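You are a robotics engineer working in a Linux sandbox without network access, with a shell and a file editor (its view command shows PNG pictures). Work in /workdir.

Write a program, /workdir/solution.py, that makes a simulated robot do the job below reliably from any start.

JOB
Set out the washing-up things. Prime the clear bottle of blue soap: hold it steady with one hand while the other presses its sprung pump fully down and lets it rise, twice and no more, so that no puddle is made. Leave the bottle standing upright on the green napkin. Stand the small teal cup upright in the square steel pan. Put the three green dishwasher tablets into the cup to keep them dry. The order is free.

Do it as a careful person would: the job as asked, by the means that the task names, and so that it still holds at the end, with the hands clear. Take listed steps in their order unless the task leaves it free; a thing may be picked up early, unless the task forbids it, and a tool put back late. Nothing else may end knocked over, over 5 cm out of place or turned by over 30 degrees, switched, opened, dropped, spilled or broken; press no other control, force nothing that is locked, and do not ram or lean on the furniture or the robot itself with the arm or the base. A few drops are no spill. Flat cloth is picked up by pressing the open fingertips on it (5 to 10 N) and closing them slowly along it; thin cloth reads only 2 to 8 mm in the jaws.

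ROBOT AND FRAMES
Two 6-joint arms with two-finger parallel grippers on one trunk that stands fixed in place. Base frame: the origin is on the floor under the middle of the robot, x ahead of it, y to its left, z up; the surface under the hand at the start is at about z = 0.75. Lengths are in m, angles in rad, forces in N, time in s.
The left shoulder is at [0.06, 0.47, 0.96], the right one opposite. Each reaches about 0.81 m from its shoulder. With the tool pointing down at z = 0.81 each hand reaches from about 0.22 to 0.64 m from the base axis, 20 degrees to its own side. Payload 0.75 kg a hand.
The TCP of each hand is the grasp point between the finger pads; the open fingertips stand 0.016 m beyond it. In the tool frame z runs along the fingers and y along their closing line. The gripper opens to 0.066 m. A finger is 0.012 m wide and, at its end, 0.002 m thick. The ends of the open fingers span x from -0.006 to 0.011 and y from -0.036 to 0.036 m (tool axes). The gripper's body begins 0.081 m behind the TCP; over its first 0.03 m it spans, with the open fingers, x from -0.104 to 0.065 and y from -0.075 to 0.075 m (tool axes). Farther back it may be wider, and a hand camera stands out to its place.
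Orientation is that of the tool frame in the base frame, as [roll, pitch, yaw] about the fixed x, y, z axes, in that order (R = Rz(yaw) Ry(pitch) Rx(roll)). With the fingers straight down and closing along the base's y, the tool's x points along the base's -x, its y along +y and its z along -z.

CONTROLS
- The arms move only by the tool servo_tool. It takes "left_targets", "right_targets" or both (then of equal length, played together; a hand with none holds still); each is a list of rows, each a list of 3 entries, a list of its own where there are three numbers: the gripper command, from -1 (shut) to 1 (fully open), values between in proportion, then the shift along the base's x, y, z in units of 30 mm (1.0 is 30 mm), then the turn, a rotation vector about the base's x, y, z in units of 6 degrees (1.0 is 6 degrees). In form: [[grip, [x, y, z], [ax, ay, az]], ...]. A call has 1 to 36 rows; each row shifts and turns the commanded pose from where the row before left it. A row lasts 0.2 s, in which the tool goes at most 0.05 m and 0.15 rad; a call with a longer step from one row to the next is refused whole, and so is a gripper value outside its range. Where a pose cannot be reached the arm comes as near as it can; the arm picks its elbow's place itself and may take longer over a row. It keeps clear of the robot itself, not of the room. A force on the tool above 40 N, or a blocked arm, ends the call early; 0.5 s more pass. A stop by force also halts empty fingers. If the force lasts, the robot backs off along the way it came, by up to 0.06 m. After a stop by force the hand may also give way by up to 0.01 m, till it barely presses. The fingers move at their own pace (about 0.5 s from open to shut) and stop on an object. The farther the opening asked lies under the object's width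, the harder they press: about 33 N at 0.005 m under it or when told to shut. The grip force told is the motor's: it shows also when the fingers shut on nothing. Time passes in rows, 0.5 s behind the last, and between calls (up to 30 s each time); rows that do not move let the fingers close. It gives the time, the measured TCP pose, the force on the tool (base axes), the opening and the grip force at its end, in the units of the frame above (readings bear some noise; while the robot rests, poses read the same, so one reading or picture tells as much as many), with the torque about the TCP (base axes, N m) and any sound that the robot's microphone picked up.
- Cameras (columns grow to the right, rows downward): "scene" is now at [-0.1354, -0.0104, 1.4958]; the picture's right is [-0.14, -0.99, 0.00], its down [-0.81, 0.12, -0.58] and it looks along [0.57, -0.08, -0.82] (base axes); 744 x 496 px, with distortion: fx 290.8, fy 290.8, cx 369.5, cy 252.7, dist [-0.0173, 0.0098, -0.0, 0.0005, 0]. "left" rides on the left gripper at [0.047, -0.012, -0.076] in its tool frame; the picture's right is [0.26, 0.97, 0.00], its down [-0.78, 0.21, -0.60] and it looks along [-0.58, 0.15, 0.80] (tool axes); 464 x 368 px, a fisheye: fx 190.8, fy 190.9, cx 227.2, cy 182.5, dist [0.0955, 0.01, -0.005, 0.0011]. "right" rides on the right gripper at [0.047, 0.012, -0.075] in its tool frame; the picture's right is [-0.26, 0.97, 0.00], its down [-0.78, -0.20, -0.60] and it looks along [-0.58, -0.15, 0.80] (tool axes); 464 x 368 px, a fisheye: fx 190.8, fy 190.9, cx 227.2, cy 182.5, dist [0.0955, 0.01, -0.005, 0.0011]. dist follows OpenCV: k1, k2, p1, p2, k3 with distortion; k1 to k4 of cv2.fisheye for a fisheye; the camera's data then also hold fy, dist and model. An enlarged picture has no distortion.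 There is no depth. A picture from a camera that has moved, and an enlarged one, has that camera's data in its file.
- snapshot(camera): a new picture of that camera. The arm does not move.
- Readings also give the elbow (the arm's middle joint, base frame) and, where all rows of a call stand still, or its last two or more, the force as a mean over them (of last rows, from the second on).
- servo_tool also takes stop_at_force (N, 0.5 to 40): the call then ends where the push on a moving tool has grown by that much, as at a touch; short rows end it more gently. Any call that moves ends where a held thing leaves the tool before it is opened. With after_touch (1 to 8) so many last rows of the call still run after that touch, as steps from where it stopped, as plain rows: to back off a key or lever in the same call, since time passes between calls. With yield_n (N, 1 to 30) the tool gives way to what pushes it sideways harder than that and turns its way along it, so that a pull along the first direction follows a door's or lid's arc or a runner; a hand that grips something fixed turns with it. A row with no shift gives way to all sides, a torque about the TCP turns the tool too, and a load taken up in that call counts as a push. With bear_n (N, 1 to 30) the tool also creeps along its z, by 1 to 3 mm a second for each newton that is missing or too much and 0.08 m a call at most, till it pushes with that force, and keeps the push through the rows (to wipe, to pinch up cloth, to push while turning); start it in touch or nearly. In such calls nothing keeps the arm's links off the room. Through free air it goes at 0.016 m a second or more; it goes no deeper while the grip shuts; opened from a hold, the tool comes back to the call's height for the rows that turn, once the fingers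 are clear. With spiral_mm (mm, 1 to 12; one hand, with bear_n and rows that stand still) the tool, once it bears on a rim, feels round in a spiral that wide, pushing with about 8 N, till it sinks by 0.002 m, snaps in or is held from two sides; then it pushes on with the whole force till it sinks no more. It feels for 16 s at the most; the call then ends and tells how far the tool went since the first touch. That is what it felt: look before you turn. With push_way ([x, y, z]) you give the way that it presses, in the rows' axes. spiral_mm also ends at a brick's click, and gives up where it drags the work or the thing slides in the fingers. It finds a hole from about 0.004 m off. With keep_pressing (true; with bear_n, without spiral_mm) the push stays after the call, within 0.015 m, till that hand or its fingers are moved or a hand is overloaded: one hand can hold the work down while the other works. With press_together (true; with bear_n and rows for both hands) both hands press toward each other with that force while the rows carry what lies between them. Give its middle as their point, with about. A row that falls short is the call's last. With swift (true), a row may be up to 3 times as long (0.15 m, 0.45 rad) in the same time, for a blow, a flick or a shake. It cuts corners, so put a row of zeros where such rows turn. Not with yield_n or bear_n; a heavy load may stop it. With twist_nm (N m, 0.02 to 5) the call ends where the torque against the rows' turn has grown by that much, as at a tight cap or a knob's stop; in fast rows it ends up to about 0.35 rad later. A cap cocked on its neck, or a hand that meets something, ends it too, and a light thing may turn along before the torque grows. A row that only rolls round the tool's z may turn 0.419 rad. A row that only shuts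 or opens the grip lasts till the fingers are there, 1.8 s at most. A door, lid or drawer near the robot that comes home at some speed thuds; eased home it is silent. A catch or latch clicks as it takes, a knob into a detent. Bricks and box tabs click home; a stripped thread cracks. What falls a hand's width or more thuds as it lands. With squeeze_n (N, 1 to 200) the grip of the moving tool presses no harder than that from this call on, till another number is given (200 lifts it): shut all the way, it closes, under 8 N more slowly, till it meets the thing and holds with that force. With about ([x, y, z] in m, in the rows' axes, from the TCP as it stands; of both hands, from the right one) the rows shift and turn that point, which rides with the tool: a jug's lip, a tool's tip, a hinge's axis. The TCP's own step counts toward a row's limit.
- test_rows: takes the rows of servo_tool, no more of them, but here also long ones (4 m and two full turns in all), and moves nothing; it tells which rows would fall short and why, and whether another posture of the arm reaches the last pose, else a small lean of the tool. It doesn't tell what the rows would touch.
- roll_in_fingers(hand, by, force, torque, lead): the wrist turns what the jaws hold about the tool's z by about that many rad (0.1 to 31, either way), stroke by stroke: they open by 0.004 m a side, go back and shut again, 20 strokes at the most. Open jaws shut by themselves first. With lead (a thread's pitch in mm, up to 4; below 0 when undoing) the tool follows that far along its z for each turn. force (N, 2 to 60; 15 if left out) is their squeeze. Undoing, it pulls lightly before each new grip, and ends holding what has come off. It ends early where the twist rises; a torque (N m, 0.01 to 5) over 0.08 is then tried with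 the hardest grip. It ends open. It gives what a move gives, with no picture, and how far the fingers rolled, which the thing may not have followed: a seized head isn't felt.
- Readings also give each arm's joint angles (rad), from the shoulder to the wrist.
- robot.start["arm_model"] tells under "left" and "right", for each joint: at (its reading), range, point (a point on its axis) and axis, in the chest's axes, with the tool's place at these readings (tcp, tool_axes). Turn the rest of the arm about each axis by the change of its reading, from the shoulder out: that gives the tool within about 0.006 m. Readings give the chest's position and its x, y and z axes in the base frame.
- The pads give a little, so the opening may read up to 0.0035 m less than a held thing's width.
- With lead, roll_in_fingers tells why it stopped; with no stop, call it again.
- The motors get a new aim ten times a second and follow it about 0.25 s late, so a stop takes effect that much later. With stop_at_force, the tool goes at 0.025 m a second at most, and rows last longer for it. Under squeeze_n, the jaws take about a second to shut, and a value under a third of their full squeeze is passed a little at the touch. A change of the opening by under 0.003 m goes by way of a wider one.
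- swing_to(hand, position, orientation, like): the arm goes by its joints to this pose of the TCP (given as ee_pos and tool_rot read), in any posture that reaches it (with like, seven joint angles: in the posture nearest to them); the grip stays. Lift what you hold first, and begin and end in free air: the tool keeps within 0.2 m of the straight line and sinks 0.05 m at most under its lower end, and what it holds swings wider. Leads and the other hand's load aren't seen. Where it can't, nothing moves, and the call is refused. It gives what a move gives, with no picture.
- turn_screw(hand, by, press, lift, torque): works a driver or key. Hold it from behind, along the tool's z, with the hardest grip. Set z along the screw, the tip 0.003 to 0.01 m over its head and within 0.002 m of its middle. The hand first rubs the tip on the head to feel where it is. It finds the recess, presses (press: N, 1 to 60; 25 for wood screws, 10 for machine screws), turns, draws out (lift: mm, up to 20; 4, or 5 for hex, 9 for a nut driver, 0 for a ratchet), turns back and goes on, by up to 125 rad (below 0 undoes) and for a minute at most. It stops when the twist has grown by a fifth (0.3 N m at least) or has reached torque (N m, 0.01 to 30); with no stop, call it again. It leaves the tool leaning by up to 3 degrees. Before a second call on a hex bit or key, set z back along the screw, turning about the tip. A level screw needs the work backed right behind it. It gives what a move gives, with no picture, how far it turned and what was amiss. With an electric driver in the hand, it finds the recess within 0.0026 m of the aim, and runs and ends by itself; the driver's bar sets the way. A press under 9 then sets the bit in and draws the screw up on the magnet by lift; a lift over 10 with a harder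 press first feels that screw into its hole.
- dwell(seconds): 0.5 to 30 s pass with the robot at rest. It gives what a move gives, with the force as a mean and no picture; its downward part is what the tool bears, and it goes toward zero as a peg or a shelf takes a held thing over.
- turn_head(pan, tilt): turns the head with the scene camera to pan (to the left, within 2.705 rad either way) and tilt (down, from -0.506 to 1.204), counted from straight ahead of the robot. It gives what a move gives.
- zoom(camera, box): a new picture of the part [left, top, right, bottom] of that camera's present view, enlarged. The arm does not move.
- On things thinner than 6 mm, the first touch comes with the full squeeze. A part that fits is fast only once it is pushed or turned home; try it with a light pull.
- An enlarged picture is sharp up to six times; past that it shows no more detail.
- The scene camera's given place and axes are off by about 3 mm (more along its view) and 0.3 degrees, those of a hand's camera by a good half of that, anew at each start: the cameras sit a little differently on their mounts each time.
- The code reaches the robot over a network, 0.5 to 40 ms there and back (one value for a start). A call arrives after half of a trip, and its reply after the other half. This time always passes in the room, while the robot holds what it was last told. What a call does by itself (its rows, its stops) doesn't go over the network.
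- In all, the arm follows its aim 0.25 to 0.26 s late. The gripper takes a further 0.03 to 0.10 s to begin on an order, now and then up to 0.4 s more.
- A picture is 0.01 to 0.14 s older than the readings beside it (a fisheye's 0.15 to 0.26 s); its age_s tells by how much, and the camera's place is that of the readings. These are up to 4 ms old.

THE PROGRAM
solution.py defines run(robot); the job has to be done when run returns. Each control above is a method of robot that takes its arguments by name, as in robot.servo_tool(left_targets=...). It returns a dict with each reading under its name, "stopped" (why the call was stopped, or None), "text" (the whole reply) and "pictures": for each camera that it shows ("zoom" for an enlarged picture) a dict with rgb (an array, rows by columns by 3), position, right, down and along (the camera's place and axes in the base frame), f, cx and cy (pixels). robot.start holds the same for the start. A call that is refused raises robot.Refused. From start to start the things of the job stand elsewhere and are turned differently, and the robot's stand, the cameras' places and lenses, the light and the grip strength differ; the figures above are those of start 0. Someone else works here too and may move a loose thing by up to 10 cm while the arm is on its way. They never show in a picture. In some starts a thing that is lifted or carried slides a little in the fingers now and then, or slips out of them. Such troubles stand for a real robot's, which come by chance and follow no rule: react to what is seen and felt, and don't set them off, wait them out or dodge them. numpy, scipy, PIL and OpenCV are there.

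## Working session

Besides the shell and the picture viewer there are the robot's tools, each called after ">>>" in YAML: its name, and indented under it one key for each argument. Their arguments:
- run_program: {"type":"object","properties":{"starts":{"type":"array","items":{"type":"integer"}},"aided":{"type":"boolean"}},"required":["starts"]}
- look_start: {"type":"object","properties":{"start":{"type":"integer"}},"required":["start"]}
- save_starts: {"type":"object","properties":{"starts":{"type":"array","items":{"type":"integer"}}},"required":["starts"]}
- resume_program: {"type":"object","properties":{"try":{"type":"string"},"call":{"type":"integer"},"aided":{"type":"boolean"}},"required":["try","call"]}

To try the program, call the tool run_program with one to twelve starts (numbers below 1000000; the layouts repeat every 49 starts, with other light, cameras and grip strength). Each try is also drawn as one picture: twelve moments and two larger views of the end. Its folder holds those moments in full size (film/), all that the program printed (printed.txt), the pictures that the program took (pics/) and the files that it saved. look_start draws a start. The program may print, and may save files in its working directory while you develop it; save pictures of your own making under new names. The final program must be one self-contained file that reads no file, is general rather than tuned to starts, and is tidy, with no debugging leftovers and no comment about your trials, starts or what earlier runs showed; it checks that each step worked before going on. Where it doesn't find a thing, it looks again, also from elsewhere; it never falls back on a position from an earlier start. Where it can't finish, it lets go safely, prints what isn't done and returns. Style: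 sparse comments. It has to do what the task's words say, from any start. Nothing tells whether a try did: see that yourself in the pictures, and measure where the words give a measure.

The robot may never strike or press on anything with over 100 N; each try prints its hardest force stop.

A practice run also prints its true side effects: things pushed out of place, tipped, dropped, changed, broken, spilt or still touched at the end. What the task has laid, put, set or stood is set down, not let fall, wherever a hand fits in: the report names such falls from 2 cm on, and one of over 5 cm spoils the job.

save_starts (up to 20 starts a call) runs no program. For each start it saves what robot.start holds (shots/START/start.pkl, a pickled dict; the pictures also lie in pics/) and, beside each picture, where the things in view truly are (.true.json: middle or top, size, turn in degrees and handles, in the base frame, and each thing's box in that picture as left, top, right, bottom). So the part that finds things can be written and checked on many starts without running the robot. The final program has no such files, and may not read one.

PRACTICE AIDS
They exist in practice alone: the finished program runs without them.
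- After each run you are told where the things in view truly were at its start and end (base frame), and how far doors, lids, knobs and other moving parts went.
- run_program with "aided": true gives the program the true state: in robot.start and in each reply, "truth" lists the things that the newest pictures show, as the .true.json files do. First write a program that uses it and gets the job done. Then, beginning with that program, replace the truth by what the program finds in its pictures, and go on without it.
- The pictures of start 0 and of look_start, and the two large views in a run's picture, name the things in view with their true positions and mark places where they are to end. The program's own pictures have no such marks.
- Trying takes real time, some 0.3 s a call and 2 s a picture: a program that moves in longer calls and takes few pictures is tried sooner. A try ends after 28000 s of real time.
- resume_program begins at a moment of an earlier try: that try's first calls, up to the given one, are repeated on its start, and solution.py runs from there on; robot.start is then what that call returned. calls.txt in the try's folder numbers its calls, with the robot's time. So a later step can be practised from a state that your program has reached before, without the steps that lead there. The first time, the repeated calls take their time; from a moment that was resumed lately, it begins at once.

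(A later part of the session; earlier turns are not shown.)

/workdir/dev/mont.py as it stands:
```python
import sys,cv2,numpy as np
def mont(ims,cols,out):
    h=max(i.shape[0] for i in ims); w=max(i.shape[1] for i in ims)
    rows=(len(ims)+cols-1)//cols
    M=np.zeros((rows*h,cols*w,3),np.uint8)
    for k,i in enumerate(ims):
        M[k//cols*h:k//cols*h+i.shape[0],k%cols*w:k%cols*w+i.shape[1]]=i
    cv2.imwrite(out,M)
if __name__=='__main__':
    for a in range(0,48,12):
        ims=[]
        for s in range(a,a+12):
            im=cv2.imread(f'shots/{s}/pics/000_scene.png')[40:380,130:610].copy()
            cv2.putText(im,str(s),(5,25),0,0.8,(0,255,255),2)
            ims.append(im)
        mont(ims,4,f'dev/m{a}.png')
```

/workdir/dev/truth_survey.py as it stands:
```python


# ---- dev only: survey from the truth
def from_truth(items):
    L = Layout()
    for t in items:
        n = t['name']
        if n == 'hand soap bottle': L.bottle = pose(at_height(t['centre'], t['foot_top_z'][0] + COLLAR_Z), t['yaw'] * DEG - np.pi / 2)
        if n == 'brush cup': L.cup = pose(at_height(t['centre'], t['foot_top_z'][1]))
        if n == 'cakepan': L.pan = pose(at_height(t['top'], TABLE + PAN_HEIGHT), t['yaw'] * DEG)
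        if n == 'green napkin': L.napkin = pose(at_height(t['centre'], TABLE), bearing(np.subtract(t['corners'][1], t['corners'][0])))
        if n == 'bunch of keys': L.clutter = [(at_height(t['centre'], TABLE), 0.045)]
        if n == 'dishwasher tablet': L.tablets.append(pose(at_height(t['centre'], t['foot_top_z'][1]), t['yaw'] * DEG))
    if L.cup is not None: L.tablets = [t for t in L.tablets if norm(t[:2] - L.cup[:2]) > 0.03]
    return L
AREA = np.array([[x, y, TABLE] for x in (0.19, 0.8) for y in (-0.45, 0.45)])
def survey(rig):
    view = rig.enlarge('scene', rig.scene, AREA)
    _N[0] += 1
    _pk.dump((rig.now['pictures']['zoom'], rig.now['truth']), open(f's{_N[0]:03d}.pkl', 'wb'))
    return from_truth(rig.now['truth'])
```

```bash
cd /workdir; cat src/d_job.py
```

```text
# ---------------------------------------------------------------- the job

Kind = namedtuple("Kind", "name shapes radius sigma widths")
BOTTLE = Kind("the bottle", [bottle_shape], 0.07, [0.01, 0.01, 0.01, 0.07, 0.07, 1e-4], (0.033, 0.046))
CUP = Kind("the cup", [cup_shape], 0.055, [0.01, 0.01, 0.01, 0.02, 0.02, 1e-4], (0.001, 0.008))
TAB = Kind("the tablet", [tablet_shape], 0.028, [0.01, 0.01, 0.01, 0.005, 0.005, 0.2], (0.012, 0.042))

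REST = {side: inverse(side, np.array([0.28, -0.4 * s, 1.1]), tool(0.3 * s, np.pi / 2), 1) for side, s in MIRROR.items()}
LOOKOUT = {side: inverse(side, np.array([0.4, -0.15 * s, 1.1]), tool(0.5 * s, 1.1), 1) for side, s in MIRROR.items()}
SHOULDER_JOINT = np.eye(6)[1]
DROP_DEPTHS = (0.017, 0.014, 0.008)
TABLET_RELAY = np.array([0.3, 0.06, TABLE + TABLET[2]])
BOTTLE_RELAY = np.array([0.36, -0.05, TABLE + COLLAR_Z])


def tablet_kind(tablet):
    size = tablet_size(tablet)
    boxes = [partial(box_shape, size, feature) for feature in ("green or white", "white")]
    return TAB._replace(shapes=TAB.shapes + boxes if size is TABLET else boxes)


class Job:
    def __init__(self, robot):
        self.rig = Rig(robot)
        self.arms = {"left": self.rig.left, "right": self.rig.right}
        self.layout = Layout()
        self.presses = self.stowed = 0
        self.engaged = {}
        self.tablet_grip = None
        self.tries_left = {self.bottle_step: 10, self.tablet_step: 14, self.bottle_relay: 6, self.cup_step: 5}

    # Moving and looking

    def travel(self, arm, goal):
        """Swing to these joint angles, with the arm raised on the way if it would pass close to something."""
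        def room(*stops):
            poses = [forward(arm.side, q) for a, b in zip(stops, stops[1:]) for q in np.linspace(a, b, 16)]
            return min(min(self.layout.room(arm.side, p, R, OPEN), p[2] - TABLE - 0.02) for p, R in poses)

        start = arm.q
        need = min(0.06, room(start, start), room(goal, goal)) - 0.006
        ways = [(start, start - first * SHOULDER_JOINT, goal - last * SHOULDER_JOINT, goal)
                for first, last in ((0, 0), (0, 0.25), (0.25, 0), (0.25, 0.25), (0, 0.5), (0.5, 0), (0.5, 0.5))]
        way = next((way for way in ways if room(*way) > need), ways[-1])
        for before, q in zip(way, way[1:]):
            if norm(q - before) > 0.1:
                arm.swing(q)

    def clear_hands(self):
        """Let go of whatever a step has left half done, all but a tablet in the air, and park the arms."""
        if self.tablet_grip and not self.holds(self.rig.left, TAB):
            self.tablet_grip = self.rig.left.load = None
        while self.engaged:
            side, (grip, thing) = self.engaged.popitem()
            arm = self.arms[side]
            self.layout.failures.append((side, arm.R))
            if arm.load is None:
                arm.jaws(grip.width)
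            arm.rise(0.01)
            arm.go(*within_reach(side, arm.p + frame(thing) @ grip.way[0], arm.R))
        for side, arm in self.arms.items():
            self.travel(arm, REST[side])

    def scene(self):
        return self.rig.enlarge("scene", self.rig.scene, WORK_AREA)

    def loose_tablets(self):
        return 3 - self.stowed - bool(self.tablet_grip)

    def missing(self):
        names = [f"the {name}" for name in THINGS if getattr(self.layout, name) is None]
        return names + ["a tablet"] * (len(self.layout.tablets) < self.loose_tablets())

    def survey(self):
        """Find the things with the scene camera, and what that misses with the hands' cameras."""
        before, view = self.layout, self.scene()
        self.layout = layout = read_layout(view, self.loose_tablets())
        layout.failures = before.failures
        layout.clutter += [(middle, radius) for middle, radius in before.clutter
                           if not view.shows(view.project(middle + ring(radius / 2, 0))).all()]
        self.stowed = min(self.stowed, 3 - len(layout.tablets))
        for side in ("right", "left"):
            if self.missing():
                arm = self.arms[side]
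                self.travel(arm, LOOKOUT[side])
                view = arm.look(np.array([0.45, arm.p[1] / 3, TABLE]), 0.33)
                complete(layout, read_layout(view, self.loose_tablets()))
                self.travel(arm, REST[side])

    def spot(self, arm, thing, kind, reach):
        view = arm.look(thing[:3], kind.radius + reach)
        for shape in kind.shapes:
            seen, quality = locate(view, shape, thing[:6], kind.sigma, reach)
            if quality > 0.5:
                return seen
        raise Trouble(f"{kind.name} is not where it was")

    def check_place(self, thing, kind, tolerance):
        """A hand's camera cannot tell a small shift of the thing from the arm's own error; the scene camera can."""
        now = settle(self.scene(), kind.shapes[0], thing, 0.05)
        if now is not None and norm(now[:2] - thing[:2]) > tolerance:
            raise Trouble(f"{kind.name} has been moved")

    def approach(self, grip, thing):
        bend = np.sign(posture(grip.side, *grip.pose(thing))[1][4])
        self.travel(self.arms[grip.side], inverse(grip.side, *grip.stage(thing, grip.way[0] + 0.012 * UP), bend))
        self.engaged[grip.side] = (grip, thing)

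    def home_in(self, grip, thing, kind):
        """Come down to a grip in stages, each corrected by the hand's camera. Gives the thing as the arm reads it."""
        arm = self.arms[grip.side]
        self.approach(grip, thing)
        for i, shift in enumerate(grip.way):
            for _ in range(3):
                arm.go(*grip.stage(thing, shift), step=0.012)
                thing = self.spot(arm, thing, kind, 0.012 if i else 0.04)
                if norm((grip.stage(thing, shift)[0] - arm.p)[:2]) < 0.003 + 0.12 * norm(shift):
                    break
        arm.go(*grip.pose(thing), step=0.008)
        return thing

    def withdraw(self, grip, thing):
        for shift in grip.way[1::-1]:
            self.arms[grip.side].go(*grip.stage(thing, shift), step=0.015)
        del self.engaged[grip.side]

    # Carrying

    def holds(self, arm, kind):
        return kind.widths[0] < arm.width < kind.widths[1]

    def check_hold(self, arm, kind):
        if not self.holds(arm, kind):
            raise Trouble(f"{kind.name} is not in the fingers")

    def take(self, grip, thing, kind):
        arm = self.arms[grip.side]
        arm.jaws(grip.width)
        seen = self.home_in(grip, thing, kind)
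        arm.jaws(0.0)
        self.check_hold(arm, kind)
        return seen

    def hover(self, grip, place, lift, kind):
        arm = self.arms[grip.side]
        arm.go(*grip.stage(place, lift * UP), step=0.015, within=0.005)
        self.check_hold(arm, kind)

    def set_down(self, grip, place):
        arm = self.arms[grip.side]
        arm.move(*grip.pose(place, 0.008 * UP), step=0.01)
        arm.press(2, 2.6)
        arm.jaws(grip.width)
        arm.rise(0.008)
        self.withdraw(grip, place)

    def carry(self, plan, kind, review=None):
        """Take a thing along its places; review may choose another goal from above the planned one."""
        grip, (start, _, goal) = plan.grip, plan.places
        error = self.take(grip, start, kind) - start
        if kind in (BOTTLE, CUP) and norm(error[:2]) > 0.015:
            self.check_place(start, kind, 0.015)
        try:
            for place in plan.places:
                self.hover(grip, place + error, plan.lift, kind)
            if review and (other := review(grip, goal)) is not None:
                goal = other
                self.hover(grip, goal + error, plan.lift, kind)
        except Trouble:
            if self.holds(self.arms[grip.side], kind):
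                self.hover(grip, start + error, plan.lift, kind)
                self.set_down(grip, start + error)
            raise
        self.set_down(grip, goal + error)

    def follow_pan(self, grip, goal):
        layout, pan = self.layout, find_pan(self.scene())
        if pan is None or norm(pan[:2] - layout.pan[:2]) < 0.01:
            return None
        layout.pan = pan
        options = ranked((cost + grip.cost(layout, place, 0.01, layout.cup), place)
                         for cost, place in pan_places(layout) if abs(wrap(place[5] - goal[5])) < 0.8)
        if not options:
            raise Trouble("the pan has been moved")
        return options[0][1]

    # Priming

    def pump(self, holder, bottle):
        """The bottle's pose as the holding hand sees it, with the depth of the pump as a seventh number."""
        view = holder.look(bottle[:3], 0.08)
        sigma = [0.005, 0.005, 0.005, 0.03, 0.03, 1e-4, 0.01]
        fits = [fit(view, bottle_shape, [*bottle[:6], down], sigma, (14, 8, 4, 2)) for down in (0, STROKE / 2, STROKE)]
        seen, quality = max(fits, key=lambda result: result[1])
        if quality < 0.5:
            raise Trouble("the pump is not in sight")
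        return seen

    def steady(self, hold):
        """Bear on the bottle; see that both fingertips are on its shoulder and that it has kept its place."""
        holder = self.arms[hold.side]
        holder.jaws(hold.width)
        bottle = self.home_in(hold, self.layout.bottle, BOTTLE)
        holder.press(10, keep_pressing=True)
        bottle = self.pump(holder, bottle)
        for side in (-0.5, 0.5):
            x, y, z = (holder.p + holder.R @ (TIP + [0, side * holder.width, 0]) - bottle[:3]) @ frame(bottle)
            if np.hypot(x, y) > BOTTLE_RADIUS or abs(z - hold.offset[2]) > 0.003:
                raise Trouble("the bottle is not held")
        self.check_place(self.layout.bottle, BOTTLE, 0.007)
        return bottle

    def prime(self, hold, push):
        holder, presser = self.arms[hold.side], self.arms[push.side]
        presser.jaws(0.0)
        held = self.steady(hold)
        top = held[6]
        bottle = self.home_in(push, self.layout.bottle, BOTTLE)
        while True:
            self.presses += 1
            for force in (12, 18, 24):
                presser.press(force, keep_pressing=True)
                held = self.pump(holder, held)
                if held[6] - top > STROKE - 0.001:
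                    break
            if held[6] - top < 0.7 * STROKE:
                self.presses -= 1
                raise Trouble("the pump did not go down")
            presser.rise(STROKE + 0.015)
            held = self.pump(holder, held)
            if held[6] - top > 0.003:
                raise Trouble("the pump did not rise")
            if self.presses == 2:
                break
            bottle = self.spot(presser, bottle, BOTTLE, 0.012)
            presser.go(*push.pose(bottle), step=0.008)
        self.withdraw(push, bottle)
        self.travel(presser, REST[push.side])
        holder.rise(0.01)
        self.withdraw(hold, held)

    # Tablets

    def fetch(self, grip, tablet, drop):
        seen = self.take(grip, tablet, tablet_kind(tablet))
        self.layout.tablets = [other for other in self.layout.tablets if other is not tablet]
        p, R = grip.pose(tablet)
        self.tablet_grip, self.rig.left.load = grip, (box_shape(tablet_size(tablet), None, tablet)[0].points - p) @ R
        self.hover(grip, seen, 0.06, TAB)
        self.deliver(drop)

    def deliver(self, drop):
        """Release the tablet inside the cup; the jaws open only a little, as wider ones would wedge there."""
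        arm = self.rig.left
        cup = self.home_in(drop, self.layout.cup, CUP)
        self.check_hold(arm, TAB)
        for _ in range(3):
            arm.jaws(arm.width + 0.0055)
            arm.jaws(0.006)
            if not self.holds(arm, TAB):
                break
            arm.rise(0.006)
        else:
            raise Trouble("the tablet stays in the fingers")
        self.tablet_grip = arm.load = None
        self.stowed += 1
        self.withdraw(drop, cup)

    def lay_down(self):
        grip, layout = self.tablet_grip, self.layout
        options = ranked((cost + grip.cost(layout, place, 0.01), place)
                         for cost, place in halfway_places(layout, None, TABLET_RELAY, 0.05))
        if not options:
            raise Trouble("there is no room for the tablet")
        place = options[0][1]
        self.approach(grip, place)
        self.set_down(grip, place + pose(0.012 * UP))
        self.tablet_grip = self.rig.left.load = None

    # Choosing the next step

    def bottle_to_do(self):
        layout = self.layout
        if layout.bottle is None or layout.napkin is None:
            return False
        return self.presses < 2 or layout.on_napkin(layout.bottle) < 0.075

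    def bottle_step(self):
        layout = self.layout
        if not self.bottle_to_do():
            return None
        if self.presses < 2 and layout.ready_to_prime():
            _, hold, push = plan_priming(layout)
            if hold:
                return partial(self.prime, hold, push)
        plan = plan_bottle(layout, priming_places(layout) if self.presses < 2 else napkin_places(layout))
        return plan and partial(self.carry, plan, BOTTLE)

    def bottle_relay(self):
        """Where one grip cannot bring the bottle to its place, it first goes where it is easier to take."""
        layout = self.layout
        if not self.bottle_to_do() or not self.tries_left[self.bottle_step]:
            return None
        places = halfway_places(layout, layout.bottle, BOTTLE_RELAY, 0.06)
        plan = plan_bottle(layout, places) or plan_bottle(layout, places, LOADED_REACH)
        return plan and partial(self.carry, plan, BOTTLE)

    def tablet_step(self):
        layout, drop = self.layout, None
        if layout.cup is not None:
            _, drop = next(dropping_grips(layout, DROP_DEPTHS[min(self.stowed, 2)]), (None, None))
        if not drop:
            return None
        if self.tablet_grip:
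            return partial(self.deliver, drop)
        options = ranked((cost, grip, tablet) for tablet in layout.tablets
                         for cost, grip in islice(tablet_grips(layout, tablet, ["left"], (0, 2)), 1))
        if options:
            return partial(self.fetch, *options[0][1:], drop)
        for tablet in layout.tablets:
            places = halfway_places(layout, tablet, at_height(TABLET_RELAY, tablet[2]), 0.05)
            grips = tablet_grips(layout, tablet, self.arms, range(4))
            plan = plan_carry(layout, tablet, grips, places, partial(over_the_pan, tablet))
            if plan:
                return partial(self.carry, plan, tablet_kind(tablet))
        return None

    def cup_step(self):
        layout = self.layout
        if layout.cup is None or layout.pan is None or layout.in_pan(layout.cup):
            return None
        plan = plan_carry(layout, layout.cup, cup_grips(layout), pan_places(layout), partial(over_the_pan, layout.cup))
        return plan and partial(self.carry, plan, CUP, self.follow_pan)

    def next_step(self):
        for choose in [self.tablet_step] if self.tablet_grip else self.tries_left:
            step = self.tries_left[choose] and choose()
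            if step:
                self.tries_left[choose] -= 1
                return step
        return self.tablet_grip and self.lay_down

    def undone(self):
        layout = self.layout
        stands = layout.bottle is not None and layout.napkin is not None and layout.on_napkin(layout.bottle) > 0.05
        checks = {f"the pump was pressed {self.presses} of 2 times": self.presses == 2,
                  "the bottle does not stand on the napkin": stands,
                  f"{self.stowed} of 3 tablets are in the cup": self.stowed == 3,
                  "the cup does not stand in the pan": layout.cup is not None and layout.in_pan(layout.cup)}
        return [text for text, done in checks.items() if not done] + [f"{name} was not found" for name in self.missing()]

    def run(self):
        for attempt in range(40):
            try:
                self.clear_hands()
                if attempt == 0:
                    for arm in self.arms.values():
                        arm.find_mount()
                self.survey()
                step = self.next_step()
                if not step:
                    break
                step()
            except Trouble as trouble:
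                print(f"Looking again: {trouble}.")
        undone = self.undone()
        print("Not done: " + "; ".join(undone) + "." if undone else "Done.")


def run(robot):
    Job(robot).run()
```

```bash
cd /workdir; cat dev/build.sh dev/see_test.py dev/see_all.py dev/see_show.py dev/trace.py dev/dbg.py dev/brief.sh; cat dev/plan5.py; ls runs | tail -40
```

```text
cd /workdir
case $1 in
trace) cat src/a_core.py src/b_plan.py src/c_see.py src/d_job.py dev/dbg.py dev/trace.py > solution.py;;
final) cat src/a_core.py src/b_plan.py src/c_see.py src/d_job.py > solution.py;;
esac
python -c "import ast; ast.parse(open('solution.py').read())"
import pickle,glob,json,sys,time,numpy as np,cv2
exec(open('/workdir/src/a_core.py').read()+open('/workdir/src/b_plan.py').read()+open('/workdir/src/c_see.py').read())
src=open('/workdir/dev/truth_survey.py').read(); exec(src[:src.index('AREA')])
np.set_printoptions(precision=1,suppress=True,linewidth=220)
def compare(L,T):
    out=[]
    for n,per in (('bottle',2*np.pi),('cup',None),('pan',np.pi/2),('napkin',np.pi/2)):
        a,b=getattr(L,n),getattr(T,n)
        if a is None or b is None: out.append(f'{n[:3]} {"NONE" if a is None else "notruth"}'); continue
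        out.append('%s %4.1f %4.1f'%(n[:3],*((a-b)[:2]*1e3))+(' %4.0f'%np.degrees(wrap(a[5]-b[5],per)) if per else ''))
    e=[]
    for t in L.tablets:
        b=min(T.tablets,key=lambda u:norm(u[:2]-t[:2]),default=None)
        e.append('FALSE' if b is None or norm(b[:2]-t[:2])>0.02 else '%.0f/%.0f'%(norm(b[:2]-t[:2])*1e3,np.degrees(wrap(t[5]-b[5],np.pi))))
    out.append(f'tab {len(L.tablets)}of{len(T.tablets)} '+' '.join(e))
    c=L.clutter
    out.append('clut '+' '.join('%.0f,%.0f r%.0f'%(*m[:2]*1e3,r*1e3) for m,r in c))
    return ' | '.join(out)
if __name__=='__main__':
    fs=[f for a in sys.argv[1:] for f in sorted(glob.glob(f'/workdir/runs/{a}*/s*.pkl'))]
    for f in fs:
        p,t=pickle.load(open(f,'rb')); t0=time.time()
        L=read_layout(View(p),3); print(f[14:-4].replace('start',''),compare(L,from_truth(t)),'%.1fs'%(time.time()-t0))
import sys; sys.path.insert(0,'/workdir/dev')
import see_test
from see_test import *
# low-resolution start pictures, resampled to look like a survey picture: a check of thresholds over many lights
def fake(pic):
    v=View(pic); f=v.f[0]*2.2; c=v.project(np.array([0.45,0,0.75]))[0]; 
    a=np.array([0.45,0,0.75])-v.position; a/=norm(a); r=np.cross(v.axes[:,1],a); r/=norm(r); d=np.cross(a,r)
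    X,Y=np.meshgrid(np.arange(744)-372,np.arange(500)-250); P=v.position+a+X.ravel()[:,None]/f*r+Y.ravel()[:,None]/f*d
    uv=v.project(P).reshape(500,744,2).astype(np.float32)
    return dict(rgb=cv2.remap(np.asarray(pic['rgb']),uv,None,cv2.INTER_CUBIC),position=v.position,right=r,down=d,along=a,f=f,cx=372,cy=250)
bp=see_test.best_patch; SC=[]
def spy(*a,**k):
    r=bp(*a,**k); SC.append(round(float(r[0]),2)); return r
see_test.best_patch=spy
data=[(f[22:27],*pickle.load(open(f,'rb'))) for f in sorted(glob.glob('/workdir/runs/02[23]*/s001.pkl'))]
if len(sys.argv)>1:
    data=[(d[15:],fake(pickle.load(open(d+'/start.pkl','rb'))['pictures']['scene']),json.load(open(d+'/pics/000_scene.true.json'))['things']) for d in sorted(glob.glob('/workdir/shots/*'))]
import re
allsc=[]
for n,p,t in data:
    SC.clear(); s=compare(read_layout(View(p),3),from_truth(t)); allsc.append(SC[:8])
    nums=[abs(float(x)) for x in re.findall(r'-?\d+\.?\d*',s[:s.index('tab')])]
    if 'NONE' in s or 'FALSE' in s or max(nums)>13 or '3of3' not in s: print(n,s,SC)
print(np.round(np.percentile(np.array([a for a in allsc if len(a)==8]),[0,10,50,100],axis=0)*100))
import sys; sys.path.insert(0,'/workdir/dev')
from see_test import *
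from mont import mont
def overlay(p,L,zoom=1.6,box=(100,40,700,420)):
    v=View(p); im=cv2.resize(np.ascontiguousarray(np.asarray(p['rgb'])[:,:,::-1]),None,fx=zoom,fy=zoom,interpolation=cv2.INTER_CUBIC)
    parts=[]
    for x,sh in [(L.bottle,bottle_shape),(L.cup,cup_shape),(L.pan,pan_shape),(L.napkin,napkin_shape)]+[(t,tablet_shape) for t in L.tablets]:
        if x is not None: parts+=sh(x)
    for part in parts:
        hull=cv2.convexHull(((v.project(part.points)+0.5)*zoom-0.5).astype(np.float32))[:,0]
        cv2.polylines(im,[np.round(hull*16).astype(np.int32)],True,(0,0,255),1,cv2.LINE_AA,4)
    for u in [u for m,r in L.clutter for u in v.project(m+ring(r,0))]: cv2.circle(im,tuple(int(c*zoom) for c in u),1,(255,0,255),-1)
    b=[int(c*zoom) for c in box]; return im[b[1]:b[3],b[0]:b[2]]
if __name__=='__main__':
    ims=[]
    for a in sys.argv[1:]:
        f=sorted(glob.glob(f'/workdir/runs/{a}.pkl'))[0]; p,t=pickle.load(open(f,'rb')); ims.append(overlay(p,read_layout(View(p),3),1.3))
    mont(ims,2,'/workdir/dev/v.png')


# ---- dev only: trace to a file
import builtins as _b
_LOG = open('trace.txt', 'w')
def log(*a):
    _b.print(*a, file=_LOG, flush=True)
def print(*a):
    _b.print(*a); log(*a)
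def _nm(shape): return getattr(shape, '__name__', None) and shape.__name__[:3] or 'box' + shape.args[1][:1]
_locate = locate
_RIG = []
def locate(view, shape, x0, sigma, reach, *a):
    x, q = _locate(view, shape, x0, sigma, reach, *a)
    log(f'  d{_N[0] + 1:03d} see', _nm(shape), 'jump', mm(x[:3] - x0[:3]), 'lean/yaw', np.round((x[3:6] - np.r_[0, 0, x0[5]]) / DEG, 1), 'q %.2f' % q)
    shot(view, shape(x), _nm(shape))
    return x, q
_LAST = {}
def _tr(full=False):
    out = []
    for t in _RIG[0].now.get('truth', []):
        s = None
        if t['name'] in ('hand soap bottle', 'brush cup', 'dishwasher tablet', 'cake pan', 'bunch of keys'):
            s = t['name'].split()[-1][:3] + ' %.0f %.0f %.0f t%s' % (t['centre'][0] * 1e3, t['centre'][1] * 1e3, t['foot_top_z'][0] * 1e3, t.get('tilt'))
        if t['name'] == 'hand soap pump': s = 'pump %.1f' % abs(t['now'] * 1e3)
        if t['name'] == 'green napkin': s = 'nap %.0f %.0f %.2f' % (t['centre'][0] * 1e3, t['centre'][1] * 1e3, t['lies_open'])
        if s: out.append(s)
    new = [s for s in out if full or s not in _LAST.get('all', [])]
    _LAST['all'] = (out + _LAST.get('all', []))[:60]
    return '; '.join(new)
def _wrap(cls, name, after):
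    f = getattr(cls, name)
    def g(self, *a, **k):
        t0 = _RIG[0].now['time'] if _RIG else 0
        r = f(self, *a, **k)
        after(self, r, a, k, t0)
        return r
    setattr(cls, name, g)
_wrap(Rig, '__init__', lambda s, r, a, k, t0: _RIG.append(s))
def _call(s, r, a, k, t0):
    _LAST['n'] = _LAST.get('n', 0) + 1
    if r.get('stopped'): print('STOP call', _LAST['n'], r['stopped'][:70])
    for arm in (s.left, s.right):
        if 'left_force' in r and norm(arm.read('force')) > 33: log('   HIGHF', a[0], 'c%d' % _LAST['n'], arm.side, arm.read('force'), 'stretch %.3f' % stretch(arm.side, arm.p, arm.R))
    snd = [l for l in r.get('text', '').splitlines() if 'thud' in l or 'heard' in l or 'sound' in l.lower()]
    if snd: log('   SOUND call', _LAST['n'], snd)
_wrap(Rig, 'call', _call)
for _n in ('press', 'rise', 'jaws'):
    _wrap(Arm, _n, lambda s, r, a, k, t0, _n=_n: log(f' {s.side[0]} {_n}{np.round(a, 3).tolist()} c{_LAST["n"]} p', mm(s.p), 'w', mm(s.width), 'g', s.read('gripper_force'), 'F', s.read('force'), '|', _tr()))
_wrap(Arm, 'go', lambda s, r, a, k, t0: log(f' {s.side[0]} go c{_LAST["n"]} off', mm(s.p - a[0]), 'w', mm(s.width), '|', _tr()))
_wrap(Job, 'hover', lambda s, r, a, k, t0: log('  HOVER off', mm(s.arms[a[0].side].p - a[0].stage(a[1], a[2] * UP)[0]), 'stretch %.3f' % stretch(a[0].side, s.arms[a[0].side].p, s.arms[a[0].side].R), 'dt %.1f' % (s.rig.now['time'] - t0)))
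_wrap(Job, 'pump', lambda s, r, a, k, t0: log('  pump depth', mm(r[6]), 'tips', mm((a[0].p + a[0].R @ TIP - r[:3]) @ frame(r) @ about(2, bearing(a[0].R[:, 2]) - r[5])), 'Fh', a[0].read('force'), _tr()))
def _final(s, r, a, k, t0):
    grip, kind = a[0], a[2]; arm = s.arms[grip.side]
    x, q = _locate(arm.look(r[:3], kind.radius + 0.012), kind.shapes[0], r[:6], kind.sigma, 0.012)
    log('  FINAL', kind.name[4:7], 'err', mm((arm.p - grip.pose(x)[0]) @ about(2, bearing(arm.R[:, 1]) - np.pi / 2)), 'q %.2f' % q, 'pitch %.0f' % np.degrees(np.arcsin(-arm.R[2, 2])), 'stretch %.3f' % stretch(arm.side, arm.p, arm.R))
_wrap(Job, 'home_in', _final)
def _inhand(s, r, a, k, t0):
    grip, place, lift, kind = a; arm = s.arms[grip.side]
    F = arm.R @ grip.R.T
    yaw = bearing(F[:, 0]); lean = turn_of(F @ about(2, -yaw))
    x0 = np.r_[arm.p + arm.R @ TIP - F @ grip.offset, lean[:2], yaw]
    view = arm.look(x0[:3], kind.radius + 0.012)
    x, q = _locate(view, kind.shapes[0], x0, kind.sigma, 0.012)
    shot(view, kind.shapes[0](x), 'inhand')
    log(f'  d{_N[0]:03d} INHAND', kind.name[4:7], mm(x[:3] - x0[:3]), 'lean', np.round((x[3:5] - x0[3:5]) / DEG, 1), 'q %.2f' % q, _tr())
_wrap(Job, 'hover', _inhand)
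_read_layout = read_layout
def read_layout(view, n):
    _N[0] += 1
    _pk.dump((_RIG[0].now['pictures']['zoom'], _RIG[0].now.get('truth', [])), open(f's{_N[0]:03d}.pkl', 'wb'))
    L = _read_layout(view, n)
    f = lambda x: None if x is None else '%.0f %.0f %.0f' % (x[0] * 1e3, x[1] * 1e3, x[5] / DEG)
    log(f'SURVEY s{_N[0]:03d}', {n[:3]: f(getattr(L, n)) for n in THINGS}, [f(t) + ' h%.0f' % (1e3 * (t[2] - TABLE)) for t in L.tablets], [(mm(m[:2]).tolist(), round(r * 1e3)) for m, r in L.clutter],
        'gap %.1f' % (1e3 * (-L.on_napkin(L.bottle) - BOTTLE_RADIUS)) if L.bottle is not None and L.napkin is not None else '')
    log('   truth', _tr(True))
    return L
for _n in ('prime', 'carry', 'fetch', 'deliver', 'lay_down'):
    def _before(name):
        f = getattr(Job, name)
        def g(self, *a, **k):
            more = f'{a[1].name} {a[0].grip.side} lift {a[0].lift} to {mm(a[0].places[2][:2])} turn {(a[0].places[2][5] - a[0].places[0][5]) / DEG:.0f}' if name == 'carry' else ''
            log(name.upper(), 't=%.0f' % self.rig.now['time'], 'call', _LAST['n'], more); return f(self, *a, **k)
        setattr(Job, name, g)
    _before(_n)

_settle = settle
def settle(view, shape, x, reach):
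    r = _settle(view, shape, x, reach)
    if reach == 0.05: log('  PLACE', _nm(shape), None if r is None else mm(r[:2] - x[:2]))
    return r


# ---- dev only
import pickle as _pk
np.set_printoptions(precision=1, suppress=True, linewidth=200)
_N = [0]
def shot(view, parts, name):
    im = np.ascontiguousarray(view.rgb[:, :, ::-1]).astype(np.uint8)
    for part in parts:
        hull = cv2.convexHull(view.project(part.points).astype(np.float32))[:, 0]
        cv2.polylines(im, [np.round(hull * 16).astype(np.int32)], True, (0, 0, 255) if part.feature else (0, 255, 255), 1, cv2.LINE_AA, 4)
    _N[0] += 1
    cv2.imwrite(f'd{_N[0]:03d}_{name}.jpg', im)
def truth(rig, name):
    return [t for t in rig.now.get('truth', []) if t['name'] == name]
def mm(v): return np.round(np.asarray(v) * 1000, 1)
# brief.sh RUNPREFIX : one line per set-down / anomaly
for d in /workdir/runs/$1*; do echo "== $(basename $d)"; grep -E "^(CARRY|LAY|Looking|Not done|STOP)|SOUND|press\[2.0|jaws\[0.06\].*bot|rise\[0.008\].*(bot|nap|cup)" $d/trace.txt | sed -E 's/ w [0-9.]+ g [0-9.]+//; s/ +/ /g' | cut -c1-150; done
exec(open('/workdir/dev/plan_test.py').read().split("if __name__")[0])
exec(open('/workdir/src/c_see.py').read()+open('/workdir/src/d_job.py').read())
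class Rig:
    def __init__(s,r): s.left=s.right=None
def simulate(L):
    j=Job(None); j.layout=L; out=[]
    if not L.clutter: L.clutter=[(at_height(L.napkin[:3]+[-0.12,-0.029,0],TABLE),0.041)]
    for k in range(25):
        st=j.next_step()
        if not st: break
        n=st.func.__name__; a=st.args
        if n=='carry':
            c,kind=a[:2]; g=c.places[2]
            tag=kind.name[4:7]
            if kind is BOTTLE:
                d=(g[:3]-L.napkin[:3])@about(2,wrap(L.napkin[5],np.pi/2))
                tag+='(%.0f,%.0f)'%(d[0]*100,d[1]*100)
            out.append(tag+' '+desc(c.grip,c.places[0]).replace(' ','')+' t%.0f l%.0f s%.0f/%.0f'%(wrap(g[5]-c.places[0][5])/DEG,c.lift*1e3,*(1e3*stretch(c.grip.side,*c.grip.pose(x)) for x in c.places[::2])))
            if kind is BOTTLE: L.bottle=g
            elif kind is CUP: L.cup=g
            else: L.tablets=[g if t is c.places[0] else t for t in L.tablets]
        elif n=='prime': j.presses=2; out.append('PRIME '+desc(a[0],L.bottle).replace(' ','')+'/'+desc(a[1],L.bottle).replace(' ',''))
        elif n=='fetch': j.stowed+=1; L.tablets=[t for t in L.tablets if t is not a[1]]; out.append('T')
    return out,j.undone()
if __name__=='__main__':
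  for s in range(int(sys.argv[1]),49,2):
    t0=time.time(); out,u=simulate(layout(s)); print(s,*out,u or '','%.0fs'%(time.time()-t0),sep='|',flush=True)
023_start206
023_start207
023_start208
023_start209
023_start210
023_start211
024_start200
024_start202
024_start205
025_start251
025_start256
025_start261
025_start271
026_start256
027_start256
028_start256
029_start248
029_start249
029_start265
029_start272
029_start275
029_start278
029_start282
029_start286
030_start249
031_start272
032_start272
033_start295
033_start310
033_start312
033_start321
033_start327
033_start331
034_start272
034_start309
034_start321
034_start331
035_start272
035_start349
035_start380
```

```bash
cd /workdir; nproc; python dev/see_test.py 035_start272 034_start331 2>&1 | cut -c1-200 | tail -40
```

```text
2
035_272/s001 bot -7.2 -3.0    0 | cup -3.7 -2.7 | pan -5.7 -4.2   -0 | nap -4.6 -1.8    0 | tab 3of3 7/-2 8/0 6/-1 | clut 396,-190 r41 2.8s
035_272/s009 bot -4.7 -1.7    0 | cup -3.7 -2.7 | pan -5.7 -4.1   -0 | nap -7.1  0.7    0 | tab 3of3 7/-2 8/4 6/-1 | clut 418,-34 r73 392,-189 r39 2.9s
035_272/s019 bot -4.7 -1.7    0 | cup -3.5 -2.5 | pan -5.7 -4.1   -0 | nap -7.3  0.7    0 | tab 3of2 7/-2 8/0 FALSE | clut 424,-39 r80 392,-190 r40 2.8s
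035_272/s030 bot -4.7 -1.7    0 | cup -3.9 -3.0 | pan -5.7 -4.2   -0 | nap -7.3  0.7    0 | tab 3of1 8/4 FALSE FALSE | clut 425,-43 r81 392,-190 r40 2.6s
035_272/s034 bot -4.7 -1.7    0 | cup -3.9 -3.0 | pan -5.6 -4.2   -0 | nap -7.2  0.7    0 | tab 3of1 7/-1 FALSE FALSE | clut 424,-33 r79 392,-190 r40 2.6s
035_272/s040 bot -4.7 -1.7    0 | cup -3.9 -3.0 | pan -5.6 -4.2   -0 | nap -7.1  0.7    0 | tab 3of1 6/-5 FALSE FALSE | clut 418,-34 r73 392,-189 r39 2.5s
035_272/s041 bot 14.9 -1.2    4 | cup  5.7 -40.9 | pan NONE | nap 46.6 -5.8    0 | tab 3of1 FALSE FALSE FALSE | clut 432,-188 r36 693,-49 r50 2.5s
035_272/s042 bot 10.5 -14.5  -10 | cup 39.0 -20.9 | pan 34.0 -43.8   -2 | nap 34.7 -34.0   -4 | tab 3of1 FALSE FALSE FALSE | clut  2.9s
035_272/s045 bot -4.7 -1.8    0 | cup -3.9 -3.0 | pan -5.6 -4.2   -0 | nap -7.2  0.6    0 | tab 3of1 6/-5 FALSE FALSE | clut 418,-34 r73 392,-190 r40 2.8s
035_272/s046 bot 15.2 -1.4    4 | cup  7.2 -39.8 | pan NONE | nap 50.7 -6.0   -0 | tab 2of1 FALSE FALSE | clut 437,-185 r35 695,-66 r66 3.0s
035_272/s054 bot -4.0 -2.2    1 | cup -3.9 -3.0 | pan -5.6 -4.2   -0 | nap -6.0  0.4    0 | tab 3of1 6/-5 FALSE FALSE | clut 397,-197 r32 2.6s
035_272/s055 bot NONE | cup  6.1 -33.4 | pan NONE | nap 30.4 -1.3    1 | tab 3of1 FALSE FALSE FALSE | clut 407,-47 r27 425,-187 r41 3.0s
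035_272/s063 bot -4.8 -2.2    1 | cup -3.9 -3.1 | pan -5.6 -4.3   -0 | nap -6.1  0.5    0 | tab 3of1 6/-5 FALSE FALSE | clut 392,-190 r40 2.5s
035_272/s064 bot 16.4 -3.9    3 | cup  6.2 -38.3 | pan NONE | nap 30.6 -6.8    1 | tab 3of1 FALSE FALSE FALSE | clut 435,-191 r45 2.8s
035_272/s065 bot 12.6 -13.3   -6 | cup 43.0 -26.6 | pan 36.9 -49.4   -2 | nap 28.3 -37.1   -3 | tab 3of1 FALSE FALSE FALSE | clut 423,-209 r37 2.7s
035_272/s074 bot -5.2 -2.1    1 | cup -3.9 -3.0 | pan -5.6 -4.2   -0 | nap -6.1  0.5    1 | tab 3of1 6/-5 FALSE FALSE | clut 392,-189 r39 2.7s
035_272/s075 bot 14.9 -5.8    3 | cup  6.2 -43.0 | pan NONE | nap 28.2 -10.7    0 | tab 3of1 FALSE FALSE FALSE | clut 426,-196 r42 2.8s
035_272/s083 bot -6.1 -0.8    1 | cup -3.9 -3.0 | pan -5.6 -4.2   -0 | nap -3.5  0.4   -0 | tab 3of1 6/-5 FALSE FALSE | clut 397,-190 r41 2.5s
035_272/s084 bot 19.0  6.4    3 | cup  7.1 -37.3 | pan NONE | nap 29.5 -4.4    1 | tab 3of1 FALSE FALSE FALSE | clut 436,-190 r44 2.4s
035_272/s092 bot -6.2 -0.8    1 | cup -6.2 -3.5 | pan -5.5 -4.2   -0 | nap -3.4  0.4   -0 | tab 3of1 6/-5 FALSE FALSE | clut 398,-190 r41 2.5s
035_272/s093 bot 19.2  6.4    3 | cup  9.2 -8.9 | pan NONE | nap 30.1 -4.6    1 | tab 3of1 FALSE FALSE FALSE | clut 428,-191 r42 2.4s
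035_272/s096 bot -6.2 -0.8    1 | cup -6.2 -3.5 | pan -5.5 -4.2   -0 | nap -3.4  0.4   -0 | tab 3of1 6/-5 FALSE FALSE | clut 398,-189 r40 2.5s
035_272/s097 bot 18.8  4.0    3 | cup  9.1 -11.4 | pan NONE | nap 29.5 -7.5    1 | tab 3of1 FALSE FALSE FALSE | clut 428,-193 r42 2.4s
034_331/s001 bot  0.3  2.0    1 | cup  4.2  4.5 | pan  2.2  2.5   -0 | nap  0.6  1.9   -0 | tab 3of3 2/3 3/0 2/-1 | clut 502,-286 r41 2.5s
034_331/s009 bot  0.2  2.5    0 | cup  4.3  4.6 | pan  2.2  2.6   -0 | nap  0.6  2.0   -0 | tab 3of3 2/3 3/0 2/-1 | clut 502,-286 r41 2.5s
034_331/s017 bot -0.1  2.1    0 | cup  4.3  4.6 | pan  2.2  2.6   -0 | nap  0.6  2.2   -0 | tab 3of3 2/3 2/-1 3/-4 | clut 502,-286 r40 2.5s
034_331/s026 bot  0.2  2.1    0 | cup  4.3  4.6 | pan  2.2  2.5   -0 | nap  1.5  2.2   -0 | tab 3of3 2/3 3/0 2/-1 | clut 502,-286 r41 2.7s
034_331/s034 bot  0.3  2.2    1 | cup  4.2  4.5 | pan  2.2  2.6   -0 | nap  1.3  4.6   -0 | tab 3of3 2/3 3/0 2/-1 | clut 501,-286 r41 2.6s
034_331/s040 bot  0.2  2.1    1 | cup  4.2  4.6 | pan  2.2  2.5   -0 | nap  1.3  4.6   -0 | tab 3of3 3/0 2/-1 4/1 | clut 502,-286 r41 2.6s
034_331/s053 bot  0.2  2.2    1 | cup  4.4  4.6 | pan  2.2  2.5   -0 | nap  1.4  4.7   -0 | tab 3of2 3/0 2/-1 FALSE | clut 502,-286 r41 2.6s
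034_331/s063 bot  0.3  2.2    1 | cup  4.4  4.5 | pan  2.2  2.6   -0 | nap  1.3  4.7   -0 | tab 3of1 3/-4 FALSE FALSE | clut 502,-286 r41 2.6s
034_331/s073 bot  0.3  2.1    1 | cup -0.0  2.2 | pan  2.2  2.5   -0 | nap  1.4  4.6   -0 | tab 3of0 FALSE FALSE FALSE | clut 501,-286 r41 2.5s
034_331/s081 bot  0.2  2.1    1 | cup  8.9  4.5 | pan  2.6  2.4   -0 | nap  1.3  4.6   -0 | tab 3of0 FALSE FALSE FALSE | clut 501,-286 r41 2.5s
```

```bash
cd /workdir; sed -i 's/\[(t,tablet_shape) for t in L.tablets\]/[(t,partial(box_shape,tablet_size(t),None)) for t in L.tablets]/' dev/see_show.py; python dev/see_show.py '035*272/s040' '034*331/s073' '035*272/s042' '035*272/s041'
```

```text
(no output)
```

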